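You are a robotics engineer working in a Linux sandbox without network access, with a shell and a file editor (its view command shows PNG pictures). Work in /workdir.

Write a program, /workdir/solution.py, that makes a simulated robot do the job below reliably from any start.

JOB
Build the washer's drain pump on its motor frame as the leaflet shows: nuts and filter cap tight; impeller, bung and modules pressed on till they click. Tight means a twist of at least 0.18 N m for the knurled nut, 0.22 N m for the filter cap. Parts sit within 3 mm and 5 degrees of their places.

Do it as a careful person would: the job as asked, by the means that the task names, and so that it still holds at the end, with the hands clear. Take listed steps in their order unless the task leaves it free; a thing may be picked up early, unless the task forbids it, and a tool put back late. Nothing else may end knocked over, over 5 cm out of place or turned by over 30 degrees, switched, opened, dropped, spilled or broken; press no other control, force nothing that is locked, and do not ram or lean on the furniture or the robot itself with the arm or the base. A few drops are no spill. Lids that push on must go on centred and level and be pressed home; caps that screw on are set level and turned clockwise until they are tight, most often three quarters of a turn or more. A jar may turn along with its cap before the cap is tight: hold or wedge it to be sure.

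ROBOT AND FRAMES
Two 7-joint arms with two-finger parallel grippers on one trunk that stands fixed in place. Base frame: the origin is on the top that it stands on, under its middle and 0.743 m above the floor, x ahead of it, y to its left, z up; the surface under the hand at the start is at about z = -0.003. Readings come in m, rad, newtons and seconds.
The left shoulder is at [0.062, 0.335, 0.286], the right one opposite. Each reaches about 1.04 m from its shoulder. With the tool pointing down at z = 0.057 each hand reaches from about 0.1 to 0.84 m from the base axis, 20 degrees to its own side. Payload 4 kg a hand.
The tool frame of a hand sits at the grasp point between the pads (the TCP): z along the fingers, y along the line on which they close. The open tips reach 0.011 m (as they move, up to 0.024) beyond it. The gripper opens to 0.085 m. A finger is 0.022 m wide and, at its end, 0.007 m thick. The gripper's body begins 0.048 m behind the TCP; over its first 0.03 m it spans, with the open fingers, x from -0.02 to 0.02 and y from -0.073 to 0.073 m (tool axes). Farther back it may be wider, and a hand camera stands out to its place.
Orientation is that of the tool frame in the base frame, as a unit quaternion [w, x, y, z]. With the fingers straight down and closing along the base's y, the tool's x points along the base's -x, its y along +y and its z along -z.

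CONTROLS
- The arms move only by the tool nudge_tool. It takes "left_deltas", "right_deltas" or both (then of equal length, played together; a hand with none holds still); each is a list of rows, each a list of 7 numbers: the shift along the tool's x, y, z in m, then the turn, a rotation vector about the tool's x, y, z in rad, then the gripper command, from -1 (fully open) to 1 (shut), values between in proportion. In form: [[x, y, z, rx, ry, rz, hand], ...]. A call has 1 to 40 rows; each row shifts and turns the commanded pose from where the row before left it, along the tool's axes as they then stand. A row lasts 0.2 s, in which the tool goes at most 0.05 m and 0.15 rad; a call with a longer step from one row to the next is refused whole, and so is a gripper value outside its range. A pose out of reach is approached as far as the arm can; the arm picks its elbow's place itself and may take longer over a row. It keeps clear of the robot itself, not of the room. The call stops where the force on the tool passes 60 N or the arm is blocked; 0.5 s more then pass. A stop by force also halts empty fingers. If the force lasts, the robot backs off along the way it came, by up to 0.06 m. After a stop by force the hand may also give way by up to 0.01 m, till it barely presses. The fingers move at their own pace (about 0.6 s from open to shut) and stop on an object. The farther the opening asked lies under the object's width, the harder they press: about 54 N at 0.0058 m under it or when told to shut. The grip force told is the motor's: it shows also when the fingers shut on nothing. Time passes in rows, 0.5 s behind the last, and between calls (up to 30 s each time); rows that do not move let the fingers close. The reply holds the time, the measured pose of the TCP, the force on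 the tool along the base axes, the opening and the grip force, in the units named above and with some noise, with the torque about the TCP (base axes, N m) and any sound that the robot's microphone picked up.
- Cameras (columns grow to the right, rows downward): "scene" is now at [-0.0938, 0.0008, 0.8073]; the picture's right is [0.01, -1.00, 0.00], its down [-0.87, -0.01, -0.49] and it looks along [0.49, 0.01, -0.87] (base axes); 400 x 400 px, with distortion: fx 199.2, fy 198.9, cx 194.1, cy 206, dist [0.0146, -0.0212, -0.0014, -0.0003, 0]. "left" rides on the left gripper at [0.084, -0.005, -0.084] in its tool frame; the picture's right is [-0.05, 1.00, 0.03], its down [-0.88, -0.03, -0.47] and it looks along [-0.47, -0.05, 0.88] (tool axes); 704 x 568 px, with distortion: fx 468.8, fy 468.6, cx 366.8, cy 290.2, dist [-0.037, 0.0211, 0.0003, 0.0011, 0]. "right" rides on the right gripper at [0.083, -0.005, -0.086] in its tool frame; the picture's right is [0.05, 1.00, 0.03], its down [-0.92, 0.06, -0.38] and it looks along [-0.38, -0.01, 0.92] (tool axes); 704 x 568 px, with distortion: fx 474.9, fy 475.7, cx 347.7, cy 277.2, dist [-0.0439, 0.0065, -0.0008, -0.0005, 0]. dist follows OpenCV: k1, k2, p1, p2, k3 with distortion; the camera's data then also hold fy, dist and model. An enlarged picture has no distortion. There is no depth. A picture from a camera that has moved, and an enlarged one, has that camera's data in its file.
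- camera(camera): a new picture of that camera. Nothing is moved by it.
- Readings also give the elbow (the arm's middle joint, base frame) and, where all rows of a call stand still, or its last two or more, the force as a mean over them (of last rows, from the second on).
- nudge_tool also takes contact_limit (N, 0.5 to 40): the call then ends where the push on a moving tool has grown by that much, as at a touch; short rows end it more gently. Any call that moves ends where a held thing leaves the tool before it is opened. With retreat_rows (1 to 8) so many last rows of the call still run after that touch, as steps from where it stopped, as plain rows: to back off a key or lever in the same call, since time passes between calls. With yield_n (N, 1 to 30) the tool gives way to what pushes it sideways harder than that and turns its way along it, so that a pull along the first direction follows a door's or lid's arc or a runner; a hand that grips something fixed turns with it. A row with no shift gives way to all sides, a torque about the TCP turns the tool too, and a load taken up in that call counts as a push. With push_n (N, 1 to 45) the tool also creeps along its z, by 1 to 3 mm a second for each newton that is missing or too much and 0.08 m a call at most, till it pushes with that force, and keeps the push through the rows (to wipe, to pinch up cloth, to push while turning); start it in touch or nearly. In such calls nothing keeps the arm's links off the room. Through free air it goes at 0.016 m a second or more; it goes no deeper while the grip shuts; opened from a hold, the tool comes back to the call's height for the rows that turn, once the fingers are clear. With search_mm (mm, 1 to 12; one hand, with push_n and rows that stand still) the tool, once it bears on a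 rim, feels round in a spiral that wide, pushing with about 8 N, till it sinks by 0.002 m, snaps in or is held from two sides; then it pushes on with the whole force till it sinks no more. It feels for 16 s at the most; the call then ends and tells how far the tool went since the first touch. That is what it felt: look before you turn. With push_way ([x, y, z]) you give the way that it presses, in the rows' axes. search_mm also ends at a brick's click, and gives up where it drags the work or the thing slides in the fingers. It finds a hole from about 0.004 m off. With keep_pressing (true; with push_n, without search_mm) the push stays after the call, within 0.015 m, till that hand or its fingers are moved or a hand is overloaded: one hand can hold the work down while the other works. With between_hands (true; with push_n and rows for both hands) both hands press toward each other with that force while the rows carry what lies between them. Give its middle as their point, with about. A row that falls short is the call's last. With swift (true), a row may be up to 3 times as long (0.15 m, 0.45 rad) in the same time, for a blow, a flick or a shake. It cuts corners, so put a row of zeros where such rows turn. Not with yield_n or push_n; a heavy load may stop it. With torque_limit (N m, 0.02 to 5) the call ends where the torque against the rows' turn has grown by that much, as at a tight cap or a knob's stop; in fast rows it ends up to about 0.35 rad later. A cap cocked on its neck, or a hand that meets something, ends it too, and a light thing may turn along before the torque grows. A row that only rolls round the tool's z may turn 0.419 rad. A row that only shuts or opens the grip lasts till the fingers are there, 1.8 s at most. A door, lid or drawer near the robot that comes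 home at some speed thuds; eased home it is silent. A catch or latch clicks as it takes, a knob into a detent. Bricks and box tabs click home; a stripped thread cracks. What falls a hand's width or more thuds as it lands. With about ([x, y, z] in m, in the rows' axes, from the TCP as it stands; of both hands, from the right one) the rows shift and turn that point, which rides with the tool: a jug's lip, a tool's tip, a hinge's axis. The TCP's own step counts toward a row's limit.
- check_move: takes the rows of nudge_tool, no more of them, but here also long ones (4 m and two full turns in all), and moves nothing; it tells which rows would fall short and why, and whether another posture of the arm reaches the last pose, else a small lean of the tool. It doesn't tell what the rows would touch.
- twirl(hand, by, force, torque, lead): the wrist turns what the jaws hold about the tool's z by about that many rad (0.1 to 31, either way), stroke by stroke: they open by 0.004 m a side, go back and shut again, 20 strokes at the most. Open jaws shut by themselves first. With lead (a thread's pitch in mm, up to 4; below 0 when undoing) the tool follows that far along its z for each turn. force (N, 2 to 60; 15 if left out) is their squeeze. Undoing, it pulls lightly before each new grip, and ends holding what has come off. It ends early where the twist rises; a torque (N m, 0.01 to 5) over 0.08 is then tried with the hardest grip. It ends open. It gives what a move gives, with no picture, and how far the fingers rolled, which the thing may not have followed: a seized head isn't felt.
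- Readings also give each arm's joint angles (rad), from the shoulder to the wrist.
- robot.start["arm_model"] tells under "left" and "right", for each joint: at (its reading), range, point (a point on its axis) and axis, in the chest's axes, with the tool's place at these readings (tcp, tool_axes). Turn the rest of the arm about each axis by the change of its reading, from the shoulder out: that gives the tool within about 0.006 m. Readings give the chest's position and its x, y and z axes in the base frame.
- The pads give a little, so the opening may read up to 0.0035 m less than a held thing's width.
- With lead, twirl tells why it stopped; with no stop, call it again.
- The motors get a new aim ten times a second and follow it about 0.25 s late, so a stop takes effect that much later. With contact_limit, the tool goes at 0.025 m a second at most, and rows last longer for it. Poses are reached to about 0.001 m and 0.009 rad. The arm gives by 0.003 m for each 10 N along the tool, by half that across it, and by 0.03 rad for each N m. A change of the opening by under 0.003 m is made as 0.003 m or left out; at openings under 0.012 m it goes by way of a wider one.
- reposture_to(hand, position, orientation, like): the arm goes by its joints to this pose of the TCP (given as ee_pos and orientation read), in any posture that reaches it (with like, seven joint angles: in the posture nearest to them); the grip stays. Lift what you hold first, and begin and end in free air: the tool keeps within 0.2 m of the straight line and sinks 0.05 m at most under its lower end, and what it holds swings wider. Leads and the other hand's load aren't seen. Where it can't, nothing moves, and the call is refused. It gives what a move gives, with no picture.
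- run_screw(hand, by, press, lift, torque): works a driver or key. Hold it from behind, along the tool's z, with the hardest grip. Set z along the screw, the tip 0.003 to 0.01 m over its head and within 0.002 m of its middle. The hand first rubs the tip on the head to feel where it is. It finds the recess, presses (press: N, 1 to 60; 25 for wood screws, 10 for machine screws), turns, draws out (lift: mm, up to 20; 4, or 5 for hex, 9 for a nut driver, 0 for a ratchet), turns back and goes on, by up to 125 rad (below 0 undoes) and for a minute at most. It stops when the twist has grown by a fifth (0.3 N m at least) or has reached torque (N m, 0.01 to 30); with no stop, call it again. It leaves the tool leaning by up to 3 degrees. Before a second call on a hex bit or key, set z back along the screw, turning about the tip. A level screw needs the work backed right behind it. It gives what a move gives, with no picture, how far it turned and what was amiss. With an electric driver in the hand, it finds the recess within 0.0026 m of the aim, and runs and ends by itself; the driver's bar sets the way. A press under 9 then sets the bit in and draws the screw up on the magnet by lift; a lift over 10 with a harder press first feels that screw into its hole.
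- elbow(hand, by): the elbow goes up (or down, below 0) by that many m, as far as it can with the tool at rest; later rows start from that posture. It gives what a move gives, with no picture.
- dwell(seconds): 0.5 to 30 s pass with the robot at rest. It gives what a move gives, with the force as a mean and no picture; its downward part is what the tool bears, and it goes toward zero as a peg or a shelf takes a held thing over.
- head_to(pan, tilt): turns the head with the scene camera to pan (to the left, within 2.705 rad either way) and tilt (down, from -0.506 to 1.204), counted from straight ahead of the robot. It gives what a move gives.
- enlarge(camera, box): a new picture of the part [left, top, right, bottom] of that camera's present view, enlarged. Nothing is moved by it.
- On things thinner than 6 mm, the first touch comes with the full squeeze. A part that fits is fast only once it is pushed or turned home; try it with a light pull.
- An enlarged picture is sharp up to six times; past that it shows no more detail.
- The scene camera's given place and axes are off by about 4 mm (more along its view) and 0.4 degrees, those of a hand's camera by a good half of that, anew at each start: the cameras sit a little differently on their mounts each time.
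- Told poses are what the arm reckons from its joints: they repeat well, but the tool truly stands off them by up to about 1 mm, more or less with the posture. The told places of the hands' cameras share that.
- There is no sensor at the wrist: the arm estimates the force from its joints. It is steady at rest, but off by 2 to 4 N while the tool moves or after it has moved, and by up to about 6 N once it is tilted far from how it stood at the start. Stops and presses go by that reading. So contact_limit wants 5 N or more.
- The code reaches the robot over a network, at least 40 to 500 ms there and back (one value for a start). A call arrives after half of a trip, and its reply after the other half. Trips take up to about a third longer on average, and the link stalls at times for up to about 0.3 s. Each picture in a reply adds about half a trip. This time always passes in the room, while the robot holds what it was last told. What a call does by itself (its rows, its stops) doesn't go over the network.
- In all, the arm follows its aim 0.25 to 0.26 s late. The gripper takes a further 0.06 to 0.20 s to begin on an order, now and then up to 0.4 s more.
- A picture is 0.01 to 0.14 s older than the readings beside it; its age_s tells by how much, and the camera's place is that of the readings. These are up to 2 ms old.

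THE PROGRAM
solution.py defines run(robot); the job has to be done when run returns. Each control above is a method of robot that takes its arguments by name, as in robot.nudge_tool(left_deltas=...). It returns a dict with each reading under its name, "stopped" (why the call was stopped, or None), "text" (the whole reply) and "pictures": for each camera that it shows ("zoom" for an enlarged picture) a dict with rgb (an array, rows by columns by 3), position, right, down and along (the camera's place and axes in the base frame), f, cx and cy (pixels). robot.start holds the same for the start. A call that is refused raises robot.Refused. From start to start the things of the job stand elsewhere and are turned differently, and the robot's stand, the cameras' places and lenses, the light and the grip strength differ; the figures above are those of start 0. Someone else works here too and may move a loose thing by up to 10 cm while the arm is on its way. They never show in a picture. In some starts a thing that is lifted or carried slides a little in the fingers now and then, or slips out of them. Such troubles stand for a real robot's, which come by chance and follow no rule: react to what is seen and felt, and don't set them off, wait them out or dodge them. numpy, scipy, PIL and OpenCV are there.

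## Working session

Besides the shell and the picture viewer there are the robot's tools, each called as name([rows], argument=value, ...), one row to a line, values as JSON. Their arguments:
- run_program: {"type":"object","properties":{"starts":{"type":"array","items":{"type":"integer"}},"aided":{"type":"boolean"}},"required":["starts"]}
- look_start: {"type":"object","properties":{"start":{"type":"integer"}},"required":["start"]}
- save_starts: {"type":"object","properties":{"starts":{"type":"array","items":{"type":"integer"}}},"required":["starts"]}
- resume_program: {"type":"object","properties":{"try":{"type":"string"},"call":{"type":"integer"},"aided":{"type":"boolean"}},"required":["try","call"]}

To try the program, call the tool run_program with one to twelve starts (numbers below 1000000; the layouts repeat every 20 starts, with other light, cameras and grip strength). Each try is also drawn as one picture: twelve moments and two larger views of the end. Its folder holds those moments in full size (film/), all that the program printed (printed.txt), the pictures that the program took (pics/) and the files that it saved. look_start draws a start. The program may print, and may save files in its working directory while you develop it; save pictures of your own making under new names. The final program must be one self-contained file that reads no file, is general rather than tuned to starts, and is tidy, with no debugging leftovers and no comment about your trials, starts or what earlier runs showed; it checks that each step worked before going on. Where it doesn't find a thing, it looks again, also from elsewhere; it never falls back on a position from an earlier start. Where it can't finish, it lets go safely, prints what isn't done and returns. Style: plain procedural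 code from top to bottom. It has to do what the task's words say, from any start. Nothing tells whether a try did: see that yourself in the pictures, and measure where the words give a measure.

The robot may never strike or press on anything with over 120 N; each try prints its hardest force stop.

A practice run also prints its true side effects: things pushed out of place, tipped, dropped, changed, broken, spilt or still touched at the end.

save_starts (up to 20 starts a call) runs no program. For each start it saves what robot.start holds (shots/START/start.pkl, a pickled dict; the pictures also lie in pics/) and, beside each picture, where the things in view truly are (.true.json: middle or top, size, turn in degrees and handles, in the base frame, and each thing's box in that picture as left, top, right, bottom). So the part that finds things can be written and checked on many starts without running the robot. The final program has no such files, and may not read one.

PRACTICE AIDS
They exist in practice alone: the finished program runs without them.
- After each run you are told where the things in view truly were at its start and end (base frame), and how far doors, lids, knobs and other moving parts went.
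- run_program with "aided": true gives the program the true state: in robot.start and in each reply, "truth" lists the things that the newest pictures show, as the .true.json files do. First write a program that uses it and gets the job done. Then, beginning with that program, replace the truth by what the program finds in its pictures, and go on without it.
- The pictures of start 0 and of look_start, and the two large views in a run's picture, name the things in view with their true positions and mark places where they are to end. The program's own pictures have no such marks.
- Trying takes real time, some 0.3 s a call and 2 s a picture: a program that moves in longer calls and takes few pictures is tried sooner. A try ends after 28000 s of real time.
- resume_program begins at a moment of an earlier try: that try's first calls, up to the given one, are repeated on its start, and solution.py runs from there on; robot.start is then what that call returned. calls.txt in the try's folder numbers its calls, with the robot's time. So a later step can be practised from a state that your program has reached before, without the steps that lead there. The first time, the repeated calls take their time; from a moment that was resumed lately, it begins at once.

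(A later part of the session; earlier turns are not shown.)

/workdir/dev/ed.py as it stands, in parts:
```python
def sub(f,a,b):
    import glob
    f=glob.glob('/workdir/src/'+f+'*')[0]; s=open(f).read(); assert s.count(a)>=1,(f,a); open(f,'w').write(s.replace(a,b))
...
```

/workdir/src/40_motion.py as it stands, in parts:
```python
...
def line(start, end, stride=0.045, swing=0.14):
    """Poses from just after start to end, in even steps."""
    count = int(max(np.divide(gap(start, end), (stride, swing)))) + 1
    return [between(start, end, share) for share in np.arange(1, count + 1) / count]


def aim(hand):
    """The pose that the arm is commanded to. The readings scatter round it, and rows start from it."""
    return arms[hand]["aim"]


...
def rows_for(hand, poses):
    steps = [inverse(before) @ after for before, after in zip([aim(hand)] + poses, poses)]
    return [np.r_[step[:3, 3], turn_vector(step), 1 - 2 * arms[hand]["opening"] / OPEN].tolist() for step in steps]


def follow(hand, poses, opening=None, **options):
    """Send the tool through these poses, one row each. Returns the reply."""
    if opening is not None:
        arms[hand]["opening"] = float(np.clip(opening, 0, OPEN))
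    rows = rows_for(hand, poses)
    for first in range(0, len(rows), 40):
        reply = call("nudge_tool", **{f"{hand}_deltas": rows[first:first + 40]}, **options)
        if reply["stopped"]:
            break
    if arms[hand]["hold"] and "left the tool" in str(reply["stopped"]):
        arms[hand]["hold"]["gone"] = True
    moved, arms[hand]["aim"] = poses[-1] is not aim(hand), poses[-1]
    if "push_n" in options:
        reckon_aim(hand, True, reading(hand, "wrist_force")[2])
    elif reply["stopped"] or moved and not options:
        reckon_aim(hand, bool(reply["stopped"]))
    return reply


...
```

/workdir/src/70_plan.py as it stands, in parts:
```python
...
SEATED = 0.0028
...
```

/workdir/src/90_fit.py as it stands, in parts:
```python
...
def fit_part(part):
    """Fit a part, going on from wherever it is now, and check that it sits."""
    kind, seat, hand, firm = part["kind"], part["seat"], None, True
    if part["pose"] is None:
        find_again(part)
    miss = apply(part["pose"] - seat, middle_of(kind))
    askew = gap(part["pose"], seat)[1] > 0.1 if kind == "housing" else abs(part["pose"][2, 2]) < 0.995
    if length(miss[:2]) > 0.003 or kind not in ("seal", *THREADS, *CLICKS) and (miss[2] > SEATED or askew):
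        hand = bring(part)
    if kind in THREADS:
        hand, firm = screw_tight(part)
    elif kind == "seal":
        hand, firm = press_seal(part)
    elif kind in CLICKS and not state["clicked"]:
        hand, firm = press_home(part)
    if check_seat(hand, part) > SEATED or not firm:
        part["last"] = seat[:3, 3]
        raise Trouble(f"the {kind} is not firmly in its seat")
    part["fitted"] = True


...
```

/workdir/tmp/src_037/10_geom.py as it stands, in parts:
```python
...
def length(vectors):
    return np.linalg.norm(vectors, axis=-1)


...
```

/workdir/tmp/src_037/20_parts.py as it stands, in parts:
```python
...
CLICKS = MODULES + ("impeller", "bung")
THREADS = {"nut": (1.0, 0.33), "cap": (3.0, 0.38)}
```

```bash
cd /workdir && cat src/70_plan.py src/80_track.py; cat dev/ov.sh dev/n.sh dev/ed.py
```

```text
# ---------------------------------------------------------------- choosing a grasp
# A grasp is the tool's pose in the part's frame. The jaws always close across the part's axis.

# Per kind, in mm: the width between the jaws, the height of the grip's middle, how far the tips
# pass it, and the height under which they must not go.
GRIPS = {
    "rotor": (23, 19, 8, 3), "coil": (28, 15, 8, 2), "plate": (38.8, 15, 5, 10), "gasket": (56, 4, 2.5, 1.5),
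    "seal": (22, 7, 2, 5), "impeller": (31, 7, 4, 2), "housing": (52, 52, 8, 44), "buffer": (18, 4.5, 2.5, 2),
    "nut": (26, 11, 2, 3), "filter": (37.6, 40, 4, 36), "cap": (59, 20, 6, 5), "capacitor": (22, 17, 4, 2),
    "cut-out": (22, 17, 4, 2), "bung": (16, 12, 5, 2),
}
DELICATE = {"gasket": 6, "seal": 1, "buffer": 1, "impeller": 1, "bung": 0.5}
LEANS = sorted(np.radians(range(-170, 181, 10)), key=abs)
HOVER = 0.06
SEATED = 0.0028


def width_of(kind):
    return GRIPS[kind][0] * world["scale"] * MM


def jaws_for(kind, start):
    """How wide a part at this pose is between the jaws, and from which sides (in 24ths of a turn) they take it."""
    width, sides = GRIPS[kind][0], range(0, 24, 6 if KINDS[kind]["period"] == 1 / 4 else 1)
    if kind in MODULES:
        width, sides = (22, (6, 18)) if abs(start[2, 0]) < 0.7 else (15, (0, 12))
    elif kind == "impeller" and start[2, 2] < 0.5:
        width, sides = 23.6, range(3, 24, 6)
    elif kind == "plate" and start[2, 2] < -0.5:
        width, sides = 58, (0, 12)
    return width * world["scale"] * MM, sides


def grasp_for(kind, start, azimuth, lean):
    """The grasp from this side and at this lean, drawn back so that no corner of a pad goes too low."""
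    _, middle, beyond, lowest = np.array(GRIPS[kind]) * world["scale"] * MM
    if start[2, 2] < 0.5 and kind != "housing":
        middle, beyond = middle if kind == "rotor" else (middle + 2 * middle_of(kind)[2]) / 3, max(beyond, 4 * MM)
    tips = downward(middle * Z, azimuth, lean)
    if kind == "plate" and start[2, 2] < -0.5:
        # A leaning hand takes the overturned plate by its near end, so that it can tip away from the hand.
        tips[:3, 3] = np.array([-70 * np.round(0.9 * tips[0, 2]), 0, 4]) * world["scale"] * MM
    tips = start @ tips @ pose(beyond * Z)
    floor = max(apply(start, lowest * Z)[2] if start[2, 2] > 0.9 else -1, bottom_of(kind, start) + 1.5 * MM)
    slope, lack = tips[2, 0], max(0, floor - tips[2, 3] + 0.011 * abs(tips[2, 0]))
    slide = min(0.005 if start[2, 2] > -0.5 else 0.008, lack / (abs(slope) + 1e-6), 0.015 * abs(slope))
    back = (lack - slide * abs(slope)) / max(-tips[2, 2], 0.3) + tip_reach(jaws_for(kind, start)[0])
    return inverse(start) @ tips @ pose((np.sign(slope) * slide, 0, -back))


def leaving(kind, goal, grasp):
    """The tool's pose for leaving a part at the goal. On the bench a steep lean is eased:
    the part is let go on an edge, from which it tips onto its face."""
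    target, points = goal @ grasp, corners(shape_of(kind, goal))
    lean = np.arctan2(target[2, 0], -target[2, 2])
    feet = points[points[:, 2] < world["level"] + 0.3 * MM]
    if abs(lean) < 0.45 or not len(feet):
        return target
    axis, middle = -np.sign(lean) * unit(target[:3, 1] * [1, 1, 0]), apply(goal, middle_of(kind))
    edge = feet[(feet @ np.cross(axis, Z)).argmax()]
    steepest = np.arctan2((edge - middle) @ np.cross(axis, Z), middle[2] - edge[2]) - 0.3
    return pose(edge, turn(max(min(abs(lean) - 0.45, steepest), 0) * axis)) @ pose(-edge) @ target


def in_sight(hand, target, point, maps):
    """Whether nothing on the bench would hide the point from the hand's camera at the target."""
    return depths_in(maps[1], np.linspace(point, apply(target, arms[hand]["mount"][:3, 3]), 100)[8:]).max() < 0


def effort(hand, target, maps, points):
    """How awkward it is for the hand to work at the target; from 1 on it cannot."""
    cost = crowding(maps, target, points) if target[2, 2] < -0.45 else np.inf
    joints = posture(hand, target) if cost < 2 else None
    if joints is None or posture(hand, raised(target, HOVER), 0.02) is None:
        return np.inf
    stretch = length(apply(target, WRIST) - shoulder(hand))
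    blind = not in_sight(hand, target, apply(target, 0.02 * Z), maps)
    return (cost + 0.1 * (1 + target[2, 2]) + 0.002 * joints[6] ** 2 + 0.1 * blind
            + np.interp(stretch, [0.24, 0.33, 0.64, 0.71], [0.15, 0, 0, 0.05]))


def best_move(kind, start, goal, maps, limit, barred=()):
    """The easiest way to take a part from one pose to another in one grasp, or None."""
    turns = {0: 1, 1 / 4: 6, 1 / 2: 12, 1: 24}[KINDS[kind]["period"]]
    width, sides = jaws_for(kind, start)
    coming, going = ({hand: hand_points(hand, width + slack) for hand in HANDS} for slack in (0.008, 0.006))
    delicate = DELICATE.get(kind, 0) * (kind == "gasket" or bottom_of(kind, goal) > world["level"] + 0.03)
    best = None
    for lean in LEANS:
        for hand in HANDS:
            takes = {side: start @ downward(0, side * np.pi / 12, lean) for side in sides}
            takes = [side for side, take in takes.items() if take[2, 2] < -0.45 and abs(take[2, 1]) < 0.22
                     and not any(hand == whose and gap(take, tried)[1] < 0.5 for whose, tried in barred)]
            penalty = delicate * abs(lean) + (0.1 * abs(lean) + 0.5 * lean ** 2) * (start[2, 2] > 0.9)
            if not takes or penalty >= limit:
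                continue
            grasp = spin(-takes[0] * np.pi / 12 * Z) @ grasp_for(kind, start, takes[0] * np.pi / 12, lean)
            grasps = [spin(side * np.pi / 12 * Z) @ grasp for side in range(24)]
            picks = {side: effort(hand, start @ grasps[side], maps, coming[hand]) for side in takes}
            for side in range(24):
                cost, take = min([(picks[take] + penalty, take) for take in takes if (side - take) % turns == 0],
                                 default=(np.inf, 0))
                cost += effort(hand, leaving(kind, goal, grasps[side]), maps, going[hand]) if cost < limit else 0
                if cost < limit:
                    best = dict(cost=cost, hand=hand, grasp=grasps[take], goal=goal @ spin((side - take) * np.pi / 12 * Z))
                    limit = cost
    return best


def free_spots(maps):
    """Roomy places on the bench that both arms reach."""
    room = cv2.distanceTransform(np.uint8(maps[1] <= 0), cv2.DIST_L2, 5) * CELL
    spots = CORNER + CELL * grid(range(room.shape[1]), range(room.shape[0]))
    merit = np.minimum(room, 0.1) - 0.2 * np.maximum(length(spots - [0.3, 0]), 0.06) - 9 * (np.abs(spots[..., 0] - 0.35) > 0.2)
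    chosen = []
    for _ in range(3):
        chosen.append(spots.reshape(-1, 2)[merit.argmax()])
        merit[length(spots - chosen[-1]) < 0.1] = -9
    return [np.r_[spot, world["level"]] for spot in chosen]


def is_free(kind, rest, heights):
    return depths_in(heights, apply(raised(rest, MM), skin(shape_of(kind), 0.006))).max() < 0


def touches(point, yaw, maps):
    """Ways to rest the shut fingers on a point, each with its effort, hand, tool pose and points; easiest first."""
    targets = [downward(point, yaw + side * np.pi / 6, lean) @ pose((aside * MM, 0, -tip_reach(0))) for side in range(12)
               for lean, aside in ((0, 0), (0, 5), (0, -5), (0.25, 11), (-0.25, -11), (0.5, 11), (-0.5, -11), (0.8, 11))]
    options = []
    for hand in HANDS:
        points = hand_points(hand, 0)
        options += [(effort(hand, target, maps, points) + 10 * length((target[:3, 3] - point)[:2]), hand, target, points)
                    for target in targets]
    return sorted(options, key=lambda option: option[0])


def best_drag(kind, start, maps, limit):
    """The easiest way to drag a part, with the shut fingers on its top, to where there is room to grip it; or None."""
    outline, best = corners(shape_of(kind, start)), None
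    options = touches(outline[outline[:, 2] > outline[:, 2].max() - 2 * MM].mean(0), 0, maps)[:10]
    for way in np.vstack([circle(distance, 0, 16) for distance in (0.035, 0.06, 0.09, 0.13)]):
        end = pose(way) @ start
        toll = 2 * length(way) + 0.15 * (not is_free(kind, end, maps[-1]))
        if toll < limit and all(is_free(kind, step, maps[0]) for step in line(start, end, 0.01)[1:]):
            costs = [toll + max(cost, effort(hand, pose(way) @ target, maps, points)) for cost, hand, target, points in options]
            after = best_move(kind, end, end, maps, limit - min(costs))
            if after:
                limit, (_, hand, target, _) = min(costs) + after["cost"], options[np.argmin(costs)]
                best = dict(cost=limit, hand=hand, drag=(inverse(start) @ target, way))
    return best


def best_detour(part, seat, maps, limit):
    """The easiest move to a rest on the bench from which the part gets to its seat or more upright, or None."""
    kind, start, spots, best = part["kind"], part["pose"], free_spots(maps), None
    # A part that lies askew at one of the free spots gains nothing by a move that does not turn it up.
    settled = start[2, 2] < 0.5 and length((apply(start, middle_of(kind)) - spots)[:, :2]).min() < 0.02
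    rests = [rest for down in KINDS[kind]["downs"] for spot in spots for rest in stances(kind, spot, [down], np.pi / 4)
             if rest[2, 2] > start[2, 2] + settled - 0.5 and is_free(kind, rest, maps[4])]
    for rest in sorted(rests, key=lambda rest: -round(rest[2, 2])):
        first = best_move(kind, start, rest, maps, limit, part["barred"])
        further = [(goal, 0.8 - 0.4 * goal[2, 2]) for goal in rests if goal[2, 2] > rest[2, 2] + 0.5 and gap(goal, rest)[0] < 0.06]
        for goal, toll in [(seat, 0)] + further if first else []:
            second = best_move(kind, rest, goal, maps, limit - first["cost"] - toll)
            if second:
                best, limit = dict(first, halfway=True), first["cost"] + second["cost"] + toll - 0.05
                if limit - toll < 0.2:
                    return best
    return best


def plan(part, seat):
    """The next move that gets the part towards its seat."""
    kind, start, maps = part["kind"], part["pose"], obstacles(part)
    best = best_move(kind, start, seat, maps, 4.0, part["barred"])
    if kind != "gasket" and (best is None or best["cost"] > 0.35):
        best = best_detour(part, seat, maps, best["cost"] - 0.35 if best else 4.0) or best
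    if best is None or best["cost"] > 0.5 and not best_move(kind, start, start, maps, 1.0, part["barred"]):
        best = best_drag(kind, start, maps, min(best["cost"] if best else 9, 1.6)) or best
    if best is None:
        part.update(barred=[], doubted=part["doubted"] + [apply(start, middle_of(kind))])
        lose(part, start[:3, 3], "lies where neither hand gets at it")
    return best


# ---------------------------------------------------------------- keeping track of a part

def lose(part, place, what):
    part.update(pose=None, last=place, examined=False)
    raise Trouble(f"the {part['kind']} {what}")


def sight(hand, part):
    """Look at a part from where the hand is and refine its pose. Returns the view."""
    kind, expected = part["kind"], part["pose"]
    view = look(hand, corners(shape_of(kind, expected)), 0.014)
    part["pose"], score = locate(view, kind, [expected], 0.008, things(part))
    note("sight", kind, hand, "%.2f" % score, (part["pose"][:3, 3] - expected[:3, 3]) / MM, np.degrees(turn_vector(part["pose"] @ inverse(expected))))
    if score < 0.42:
        lose(part, expected[:3, 3], "is not where it was")
    if gap(part["pose"], expected)[1] > 2:
        raise Trouble(f"the {kind} faces the other way")
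    return view


def visit(point, yaws, leans, distances):
    """Bring a camera to where it has the point in clear view. Returns its hand, or None if neither gets there."""
    maps = obstacles()
    for hand in sorted(HANDS, key=lambda hand: length(point - shoulder(hand))):
        points = hand_points(hand, OPEN)
        for option in [eye_on(hand, point, distance, yaw, lean) for yaw in yaws for distance in distances for lean in leans]:
            if (in_sight(hand, option, point, maps) and crowding(maps, option, points) < 0.05
                    and posture(hand, option) is not None):
                park(other(hand))
                travel(hand, option, OPEN)
                return hand
    return None


def views_round(point, distances, radius=None):
    """Views of a point from up to three sides: of the whole field, or of that radius round it."""
    views = []
    for yaw in (0.5 * np.pi, np.pi, -0.5 * np.pi, 0):
        hand = len(views) < 3 and visit(point, yaw + np.array([0, 0.5, -0.5]), (-0.05, 0.2, -0.3, 0.4), distances)
        if hand:
            views.append(look(hand, point[None] if radius else None, radius))
    return views


def check_others(views, found):
    """Follow up the loose parts that have been knocked aside, as far as the views show them."""
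    for part in parts:
        if part is not found and part["pose"] is not None and not part["fitted"]:
            kind, covers = part["kind"], things(part)
            clear = [view for view in views if clarity(view, apply(part["pose"], 2 * middle_of(kind)), covers) > 800]
            if clear and all(locate(view, kind, [part["pose"]], 2 * MM, covers)[1] < 0.6 for view in clear):
                for where, score in search(clear, kind, KINDS[kind]["downs"], covers, 1)[:1]:
                    note("other", kind, (where - part["pose"])[:3, 3] / MM, "%.2f" % score)
                    if score > 0.7:
                        part.update(pose=where, examined=False)


def find_again(part):
    """Look for a part round where it was last, then on the frame, then all over the bench.
    Places that have led nowhere are passed over, until it turns out that there is no other."""
    kind, tried = part["kind"], []
    for place, distances in ((part["last"], (0.34, 0.28, 0.22)), (world["frame"][:3, 3], (0.24, 0.28)), (None, None)):
        views = []
        for hand in HANDS if place is None else ():
            park(other(hand))
            views += sweep(hand)
        views = views or views_round(place + (depths_in(obstacles()[4], place[None])[0] + 0.01) * Z, distances)
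        for where, score in sightings(views, kind)[:3] if views else ():
            middle = apply(where, middle_of(kind))
            note("seems", kind, middle * 1000, "%.2f" % score, "up %.1f" % where[2, 2])
            if (score > 0.3 and all(length(middle - point) > 0.015 for point in tried)
                    and all(length(middle - point) > size_of(kind) / 2 for point in part["doubted"])):
                tried.append(middle)
                if examine(part, middle):
                    return check_others(views, part)
    part["doubted"] = []
    raise Trouble(f"the {kind} was not found")


def foot_mark(part, way):
    """How clearly an end of a part shows a dark socket, or a coil's copper; None if no camera gets to see that end."""
    kind, end = part["kind"], part["pose"] @ way
    if end[2, 2] > 0.4:
        return None
    yaws = np.arctan2(end[1, 2], end[0, 2]) + np.array([0, 0.4, -0.4, 0.7, -0.7]) * (1 if end[2, 2] > -0.9 else 4)
    hand = visit(end[:3, 3], yaws, np.array([-0.3, 0]) - 0.4 * end[2, 2], (0.2, 0.3))
    if hand is None:
        return None
    view = sight(hand, part)
    spots = np.arange(-8, 9)[:, None] * X + np.arange(-1, 2)[:, None, None] * Y
    size = world["scale"] * MM * {"coil": 1.5, "impeller": 0.75, "bung": 0.8}.get(kind, 1)
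    pixels = project(view, apply(part["pose"] @ way, size * spots))
    light, sides = sample(view["tones"][..., 0], pixels).mean(0), [0, 1, -2, -1]
    note("pic foot", kind, "%.2f %.2f" % (light[sides].mean() - light[5:-5].mean(), sample(painted(view, "copper"), pixels)[:, sides].mean()))
    return 0.3 * sample(painted(view, "copper"), pixels)[:, sides].mean() if kind == "coil" else light[sides].mean() - light[5:-5].mean()


def examine(part, middle):
    """See from near by how a part lies and which of its ends is its foot. Returns whether it is there."""
    kind = part["kind"]
    part.update(pose=None, last=middle)
    views = views_round(middle, size_of(kind) / 2 + np.array([0.18, 0.25]), 0.04 + size_of(kind) / 2)
    found = sightings(views, kind) if views else []
    note("pic examined", kind, len(views), [("%.2f" % score, "up %.2f" % where[2, 2], "%.0f" % ((bottom_of(kind, where) - world["level"]) / MM)) for where, score in found[:2]])
    if not found or found[0][1] < 0.58:
        return False
    part.update(pose=found[0][0], examined=True)
    if kind == "plate":
        # The plate's outline is the same either way up, but for the collar.
        where, _ = fit(views, shape_of(kind), part["pose"], [8 * MM] * 3 + [0.2] * 3, things(part), 6 * MM)
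        down, up = sorted([where, where @ pose(8 * MM * world["scale"] * Z, turn(np.pi * Y))], key=lambda way: way[2, 2])
        _, collar = fit(views, shape_of(kind)[1:2], up, [0.2 * MM] * 3 + [0.002] * 3, things(part), 0.6 * MM)
        note("collar %.2f" % collar)
        part["pose"] = up if collar > 0.2 else down
    if kind in CLICKS + ("coil",):
        flip = pose(2 * middle_of(kind), turn(np.pi * Y))
        marks = [foot_mark(part, way) for way in (np.eye(4), flip)]
        part["examined"] = marks != [None, None]
        here, there = (0.15 if mark is None else mark for mark in marks)
        if there > here:
            part["pose"] = part["pose"] @ flip
    return True


#!/bin/bash
# overview of troubles in a batch
for d in /workdir/runs/$1_*; do echo "## $(basename $d) $(tail -1 $d/notes.txt | cut -c1-14) $(cat $d/printed.txt | tail -1 | cut -c1-90)"; grep -E '!!!!|@@@@|REFUSED|check_move|blocked at|leant|askew' $d/notes.txt | grep -v -E "on purpose|left the tool" | awk '/slipped out/ && p~/@@@@/ {p=$0; next} {k=$0; sub(/^[^]]*]/,"",k); if(k!=q)print; q=k; p=$0}' | sed 's/  */ /g; s/\[ /[/g; s/ \]/]/g; s/ [0-9]*s\]/]/; s/!!!! TROUBLE\( the\)*/!/; s/ out of the fingers//; s/@@@@ DROP \([a-z-]*\).*/@\1/; s/askew \(0...\).*/askew \1/' | cut -c1-${2:-80} | tr '\n' ' '; echo; done
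#!/bin/bash
# n.sh run from to
awk -v a=$2 -v b=$3 '{n=substr($1,2)+0; if(n>=a&&n<=b)print}' /workdir/runs/$1/notes.txt | grep -v CHECKP | sed 's/  */ /g; s/\[ /[/g; s/ \]/]/g; s/ [0-9]*s\]/]/' | cut -c1-${4:-130}
def sub(f,a,b):
    import glob
    f=glob.glob('/workdir/src/'+f+'*')[0]; s=open(f).read(); assert s.count(a)>=1,(f,a); open(f,'w').write(s.replace(a,b))
def setfn(f,name,new):
    import glob,re
    f=glob.glob('/workdir/src/'+f+'*')[0]; s=open(f).read(); a=s.index('def '+name+'('); m=re.search(r'\n\n\n',s[a:]); b=a+m.start() if m else len(s)
    open(f,'w').write(s[:a]+new.strip('\n')+s[b:] if new else s[:a]+s[b+3:])
```

```bash
cd /workdir && dev/ov.sh 038 40; dev/n.sh 038_start70 800 900 | head -70
```

```text
## 038_start64 [1703 3996s] ! Gave up, as the cut-out is not where it was. Not fitted: cut-out, bung
[614] ! capacitor does not go on [766] ! cut-out is not firmly in its sea [975] ! cut-out lies where neither hand  [1169] ! cut-out has turned in the finge [1255] ! cut-out is not firmly in its se [1391] ! cut-out is not where it was [1474] ! cut-out was not found [1502] ! cut-out is not where it was [1620] ! cut-out is not firmly in its se [1661] ! cut-out lies where neither hand [1703] ! cut-out is not where it was 
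## 038_start65 [1393 3206s] ! Gave up, as the cut-out lies where neither hand gets at it. Not fitted: cut-out, bung
[227] ! coil does not go on [832] ! cut-out is not firmly in its sea [939] ! cut-out was not found [967] ! cut-out lies where neither hand  [1117] ! cut-out was not found [1143] ! cut-out lies where neither hand [1199] ! cut-out was not found [1225] ! cut-out lies where neither hand [1281] ! cut-out was not found [1393] ! cut-out lies where neither hand 
## 038_start66 [774 1674s] pi 
[239] ! gasket is not firmly in its seat 
## 038_start67 [1133 2791s] ! Gave up, as the capacitor lies where neither hand gets at it. Not fitted: capacitor, cut-o
[380] ! buffer slipped [682] ! capacitor is not firmly in its s [761] ! capacitor was not found [817] blocked at [0.64 -1.68 30.26] [818] ! fingers met something on the way [825] ! capacitor is not where it was [882] ! capacitor lies where neither han [970] ! capacitor was not found [1103] ! capacitor is not where it was [1133] ! capacitor lies where neither ha 
## 038_start68 [868 1861s] pi 
[680] ! capacitor is not firmly in its s 
## 038_start70 [1432 3215s] ! Gave up, as the capacitor is not where it was. Not fitted: capacitor, cut-out, bung
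[290] ! impeller is not firmly in its se [794] ! capacitor is not firmly in its s [842] REFUSED nudge_tool row 1 steps far [842] ! nudge_tool was refused: row 1 st [892] ! right hand did not get to its pl [979] ! capacitor is not firmly in its s [1027] REFUSED nudge_tool row 1 steps fa [1027] ! nudge_tool was refused: row 1 s [1033] REFUSED nudge_tool row 1 steps fa [1033] ! nudge_tool was refused: row 1 s [1125] ! capacitor is not firmly in its  [1353] ! capacitor is not where it was 
## 038_start71 [903 1869s] pi 
[135] ! coil slipped [543] ! filter is not between the finger [579] ! filter slipped 
## 038_start76 [733 1821s] pi 

[801] sight capacitor left 0.90 [-0.28 -0.23 0.] [-0. 0.02 -0.27]
[803] drag from [0.19 0.45 0.09]
[804] dragged [0.29 -59.05 -38.51] [0.3 0.4 0.] [452.29 -80.76 32.95] []
[817] seems capacitor [450.87 -20.73 29.21] 0.73 up 1.0
[829] pic examined capacitor 3 [('0.74', 'up -0.62', '19'), ('0.67', 'up 0.98', '20')]
[834] sight capacitor right 0.70 [-0.11 0.1 0.] [0. 0. 0.13]
[834] pic foot capacitor 0.05 0.00
[834] == plan drag capacitor left 0.13 [-32.34 -13.39 0.] [0.24 0.42 -0.88]
[841] sight capacitor left 0.53 [1.98 1.23 0.] [-0.01 -0.01 13.88]
[842] REFUSED nudge_tool row 1 steps farther than a row can; nothing moved
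[842] !!!! TROUBLE nudge_tool was refused: row 1 steps farther than a row can; nothing moved
[842] == plan drag capacitor left 0.14 [-24.75 -24.75 0.] [0.24 0.42 -0.88]
[847] sight capacitor left 0.58 [1.53 0.45 0.] [-0.02 -0.01 7.93]
[849] drag from [0.43 0.64 -2.69]
[850] dragged [-24.07 -24.16 -18.99] [-0.3 -1.2 -2.1] [427.48 -44.61 31.14] ['heard: snap']
[863] seems capacitor [450.87 -21.58 30.01] 0.71 up 1.0
[875] pic examined capacitor 3 [('0.69', 'up 0.98', '19'), ('0.65', 'up -0.98', '19')]
[878] sight capacitor right 0.68 [-0.23 0.38 -0.] [0. 0. -0.68]
[878] pic foot capacitor 0.09 0.00
[878] == plan capacitor right 0.91 lean -26 
[882] sight capacitor right 0.52 [-11.59 -3.4 0.] [0.01 0. 6.09]
[886] gripped 22.3 of 21.7, 46 N, 0.53 [-0.68 0.61 -0.44] [3.12 -2.21 -1.77]
[888] kept 0.45/0.52
[892] !!!! TROUBLE the right hand did not get to its place
[893] kept 0.43/0.52
[893] slip 0.66 0.72 [-0.06 0.59 10.36] [-0.02 8.03 0.53] gap 0.45
[898] kept 0.48/0.52
```

```bash
cd /workdir && python - <<'E'
exec(open('dev/ed.py').read())
sub('40','''    rows = rows_for(hand, poses)
    for first''','''    rows = rows_for(hand, line(aim(hand), poses[0])[:-1] + poses)
    for first''')
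sub('90','''    if length(miss[:2]) > 0.003 or kind not in ("seal", *THREADS, *CLICKS) and (miss[2] > SEATED or askew):''',
'''    off_pins = length(miss[:2]) > (0.006 if kind in CLICKS else 0.003)
    if off_pins or kind not in ("seal", *THREADS, *CLICKS) and (miss[2] > SEATED or askew):''')
E
./mk; dev/n.sh 038_start70 255 300 | head -50; dev/n.sh 038_start65 195 230 | head -40; dev/n.sh 038_start66 215 245
```

```text
[255] frame 0.76 [0.48 -0.14 0.29]
[256] pic seat seal 0.98 [-0.15 -0.06 2.31] 0.41
[256] == plan impeller left 0.24 lean 10 
[260] sight impeller left 0.97 [0.12 0.77 -0.] [-0.04 -0. 0.55]
[264] gripped 30.2 of 30.5, 48 N, 0.91 [-0.27 0.57 0.13] [0.61 1.06 0.11]
[266] kept 0.92/0.91
[271] kept 0.93/0.91
[272] frame 0.65 [0.67 0.19 0.08]
[275] lowered [0.27 0.04 1.36] [-1.1 0.3 8.4] False None
[276] kept 0.94/0.91
[277] push 14 {} [-2.8 1.4 14.] []
[278] kept 0.94/0.91
[278] end [0.47 -0.16 1.26]
[286] top [0.27 0.51 1.27] [0. 0. -1.]
[286] top pressed [0.27 0.51 1.27]
[289] frame 0.71 [0.53 -0.05 0.35]
[290] pic seat impeller 0.98 [-0.16 0.32 1.16] 0.40
[290] !!!! TROUBLE the impeller is not firmly in its seat
[293] top [0.27 0.41 1.37] [0. 0. -1.]
[293] top pressed [0.27 0.41 1.37]
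[296] frame 0.72 [0.52 0.43 0.34]
[297] pic seat impeller 0.92 [-0.37 0.36 1.88] 0.40
[297] !!!! TROUBLE the impeller is not firmly in its seat
[300] top [0.47 0.51 1.47] [0. 0. -1.]
[300] top pressed [0.47 0.51 1.47]
[196] kept 0.98/0.96
[201] kept 0.97/0.96
[202] frame 0.89 [-0.02 -0.6 0.13]
[205] lowered [-0.25 0.52 6.83] [2.2 -2.5 3.4] True None
[206] push 12 {'search_mm': 3} [-0.8 -4. 6.9] ['the left tool went since the first touch: [-0.0004, 0.0012, -0.0007]']
[206] searched [-0.25 2.02 5.83] tilt 2.6 [0.03 1.78 5.9]
[208] kept 0.18/0.96
[208] slip 0.33 0.93 [0.48 -0.14 -4.5] [-0.2 -5.76 -0.] gap 1.60
[210] kept 0.94/0.96
[211] frame 0.88 [-0.08 -0.57 0.3]
[214] lowered [0.11 -0.23 29.12] [1.1 -2.1 0.9] True None
[215] push 12 {'search_mm': 3} [1.1 -2.6 3.3] ['the left tool went since the first touch: [-0.0007, 0.0025, -0.0139]', 'stopped in
[215] searched [-0.59 1.97 15.22] tilt 0.7 [-0.58 2.31 15.1]
[217] kept 0.94/0.96
[219] kept 0.93/0.96
[220] frame 0.88 [-0.16 -0.58 0.56]
[223] lowered [0.62 -0.4 28.65] [1.1 -2.8 2.1] True None
[224] push 12 {'search_mm': 3} [1. -4.9 -1.3] ['the left tool went since the first touch: [-0.0009, 0.0026, -0.0128]', 'stopped in
[224] searched [-0.28 2.1 15.85] tilt 0.2 [-0.2 2.17 15.82]
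[226] kept 0.91/0.96
[227] !!!! TROUBLE the coil does not go on
[228] kept 0.91/0.96
[215] gasket share 0.34
[216] frame 0.72 [0.27 0.12 -0.11]
[221] end [-2.09 -3.66 4.98]
[224] frame 0.72 [0.35 -0.01 0.07]
[225] pic seat gasket 0.00 [-1.49 -3.36 -10.8] 0.40
[230] frame 0.88 [-0.35 -0.17 0.17]
[231] pic seat gasket 0.00 [0.66 0.33 18.82] 0.45
[234] frame 0.86 [0.19 -0.17 -0.1]
[235] pic seat gasket 0.00 [-0.19 -0.09 2.99] 0.40
[238] frame 0.76 [0.26 -0.67 0.03]
[239] pic seat gasket 0.00 [-0.12 4.65 5.69] 0.41
[239] !!!! TROUBLE the gasket is not firmly in its seat
```

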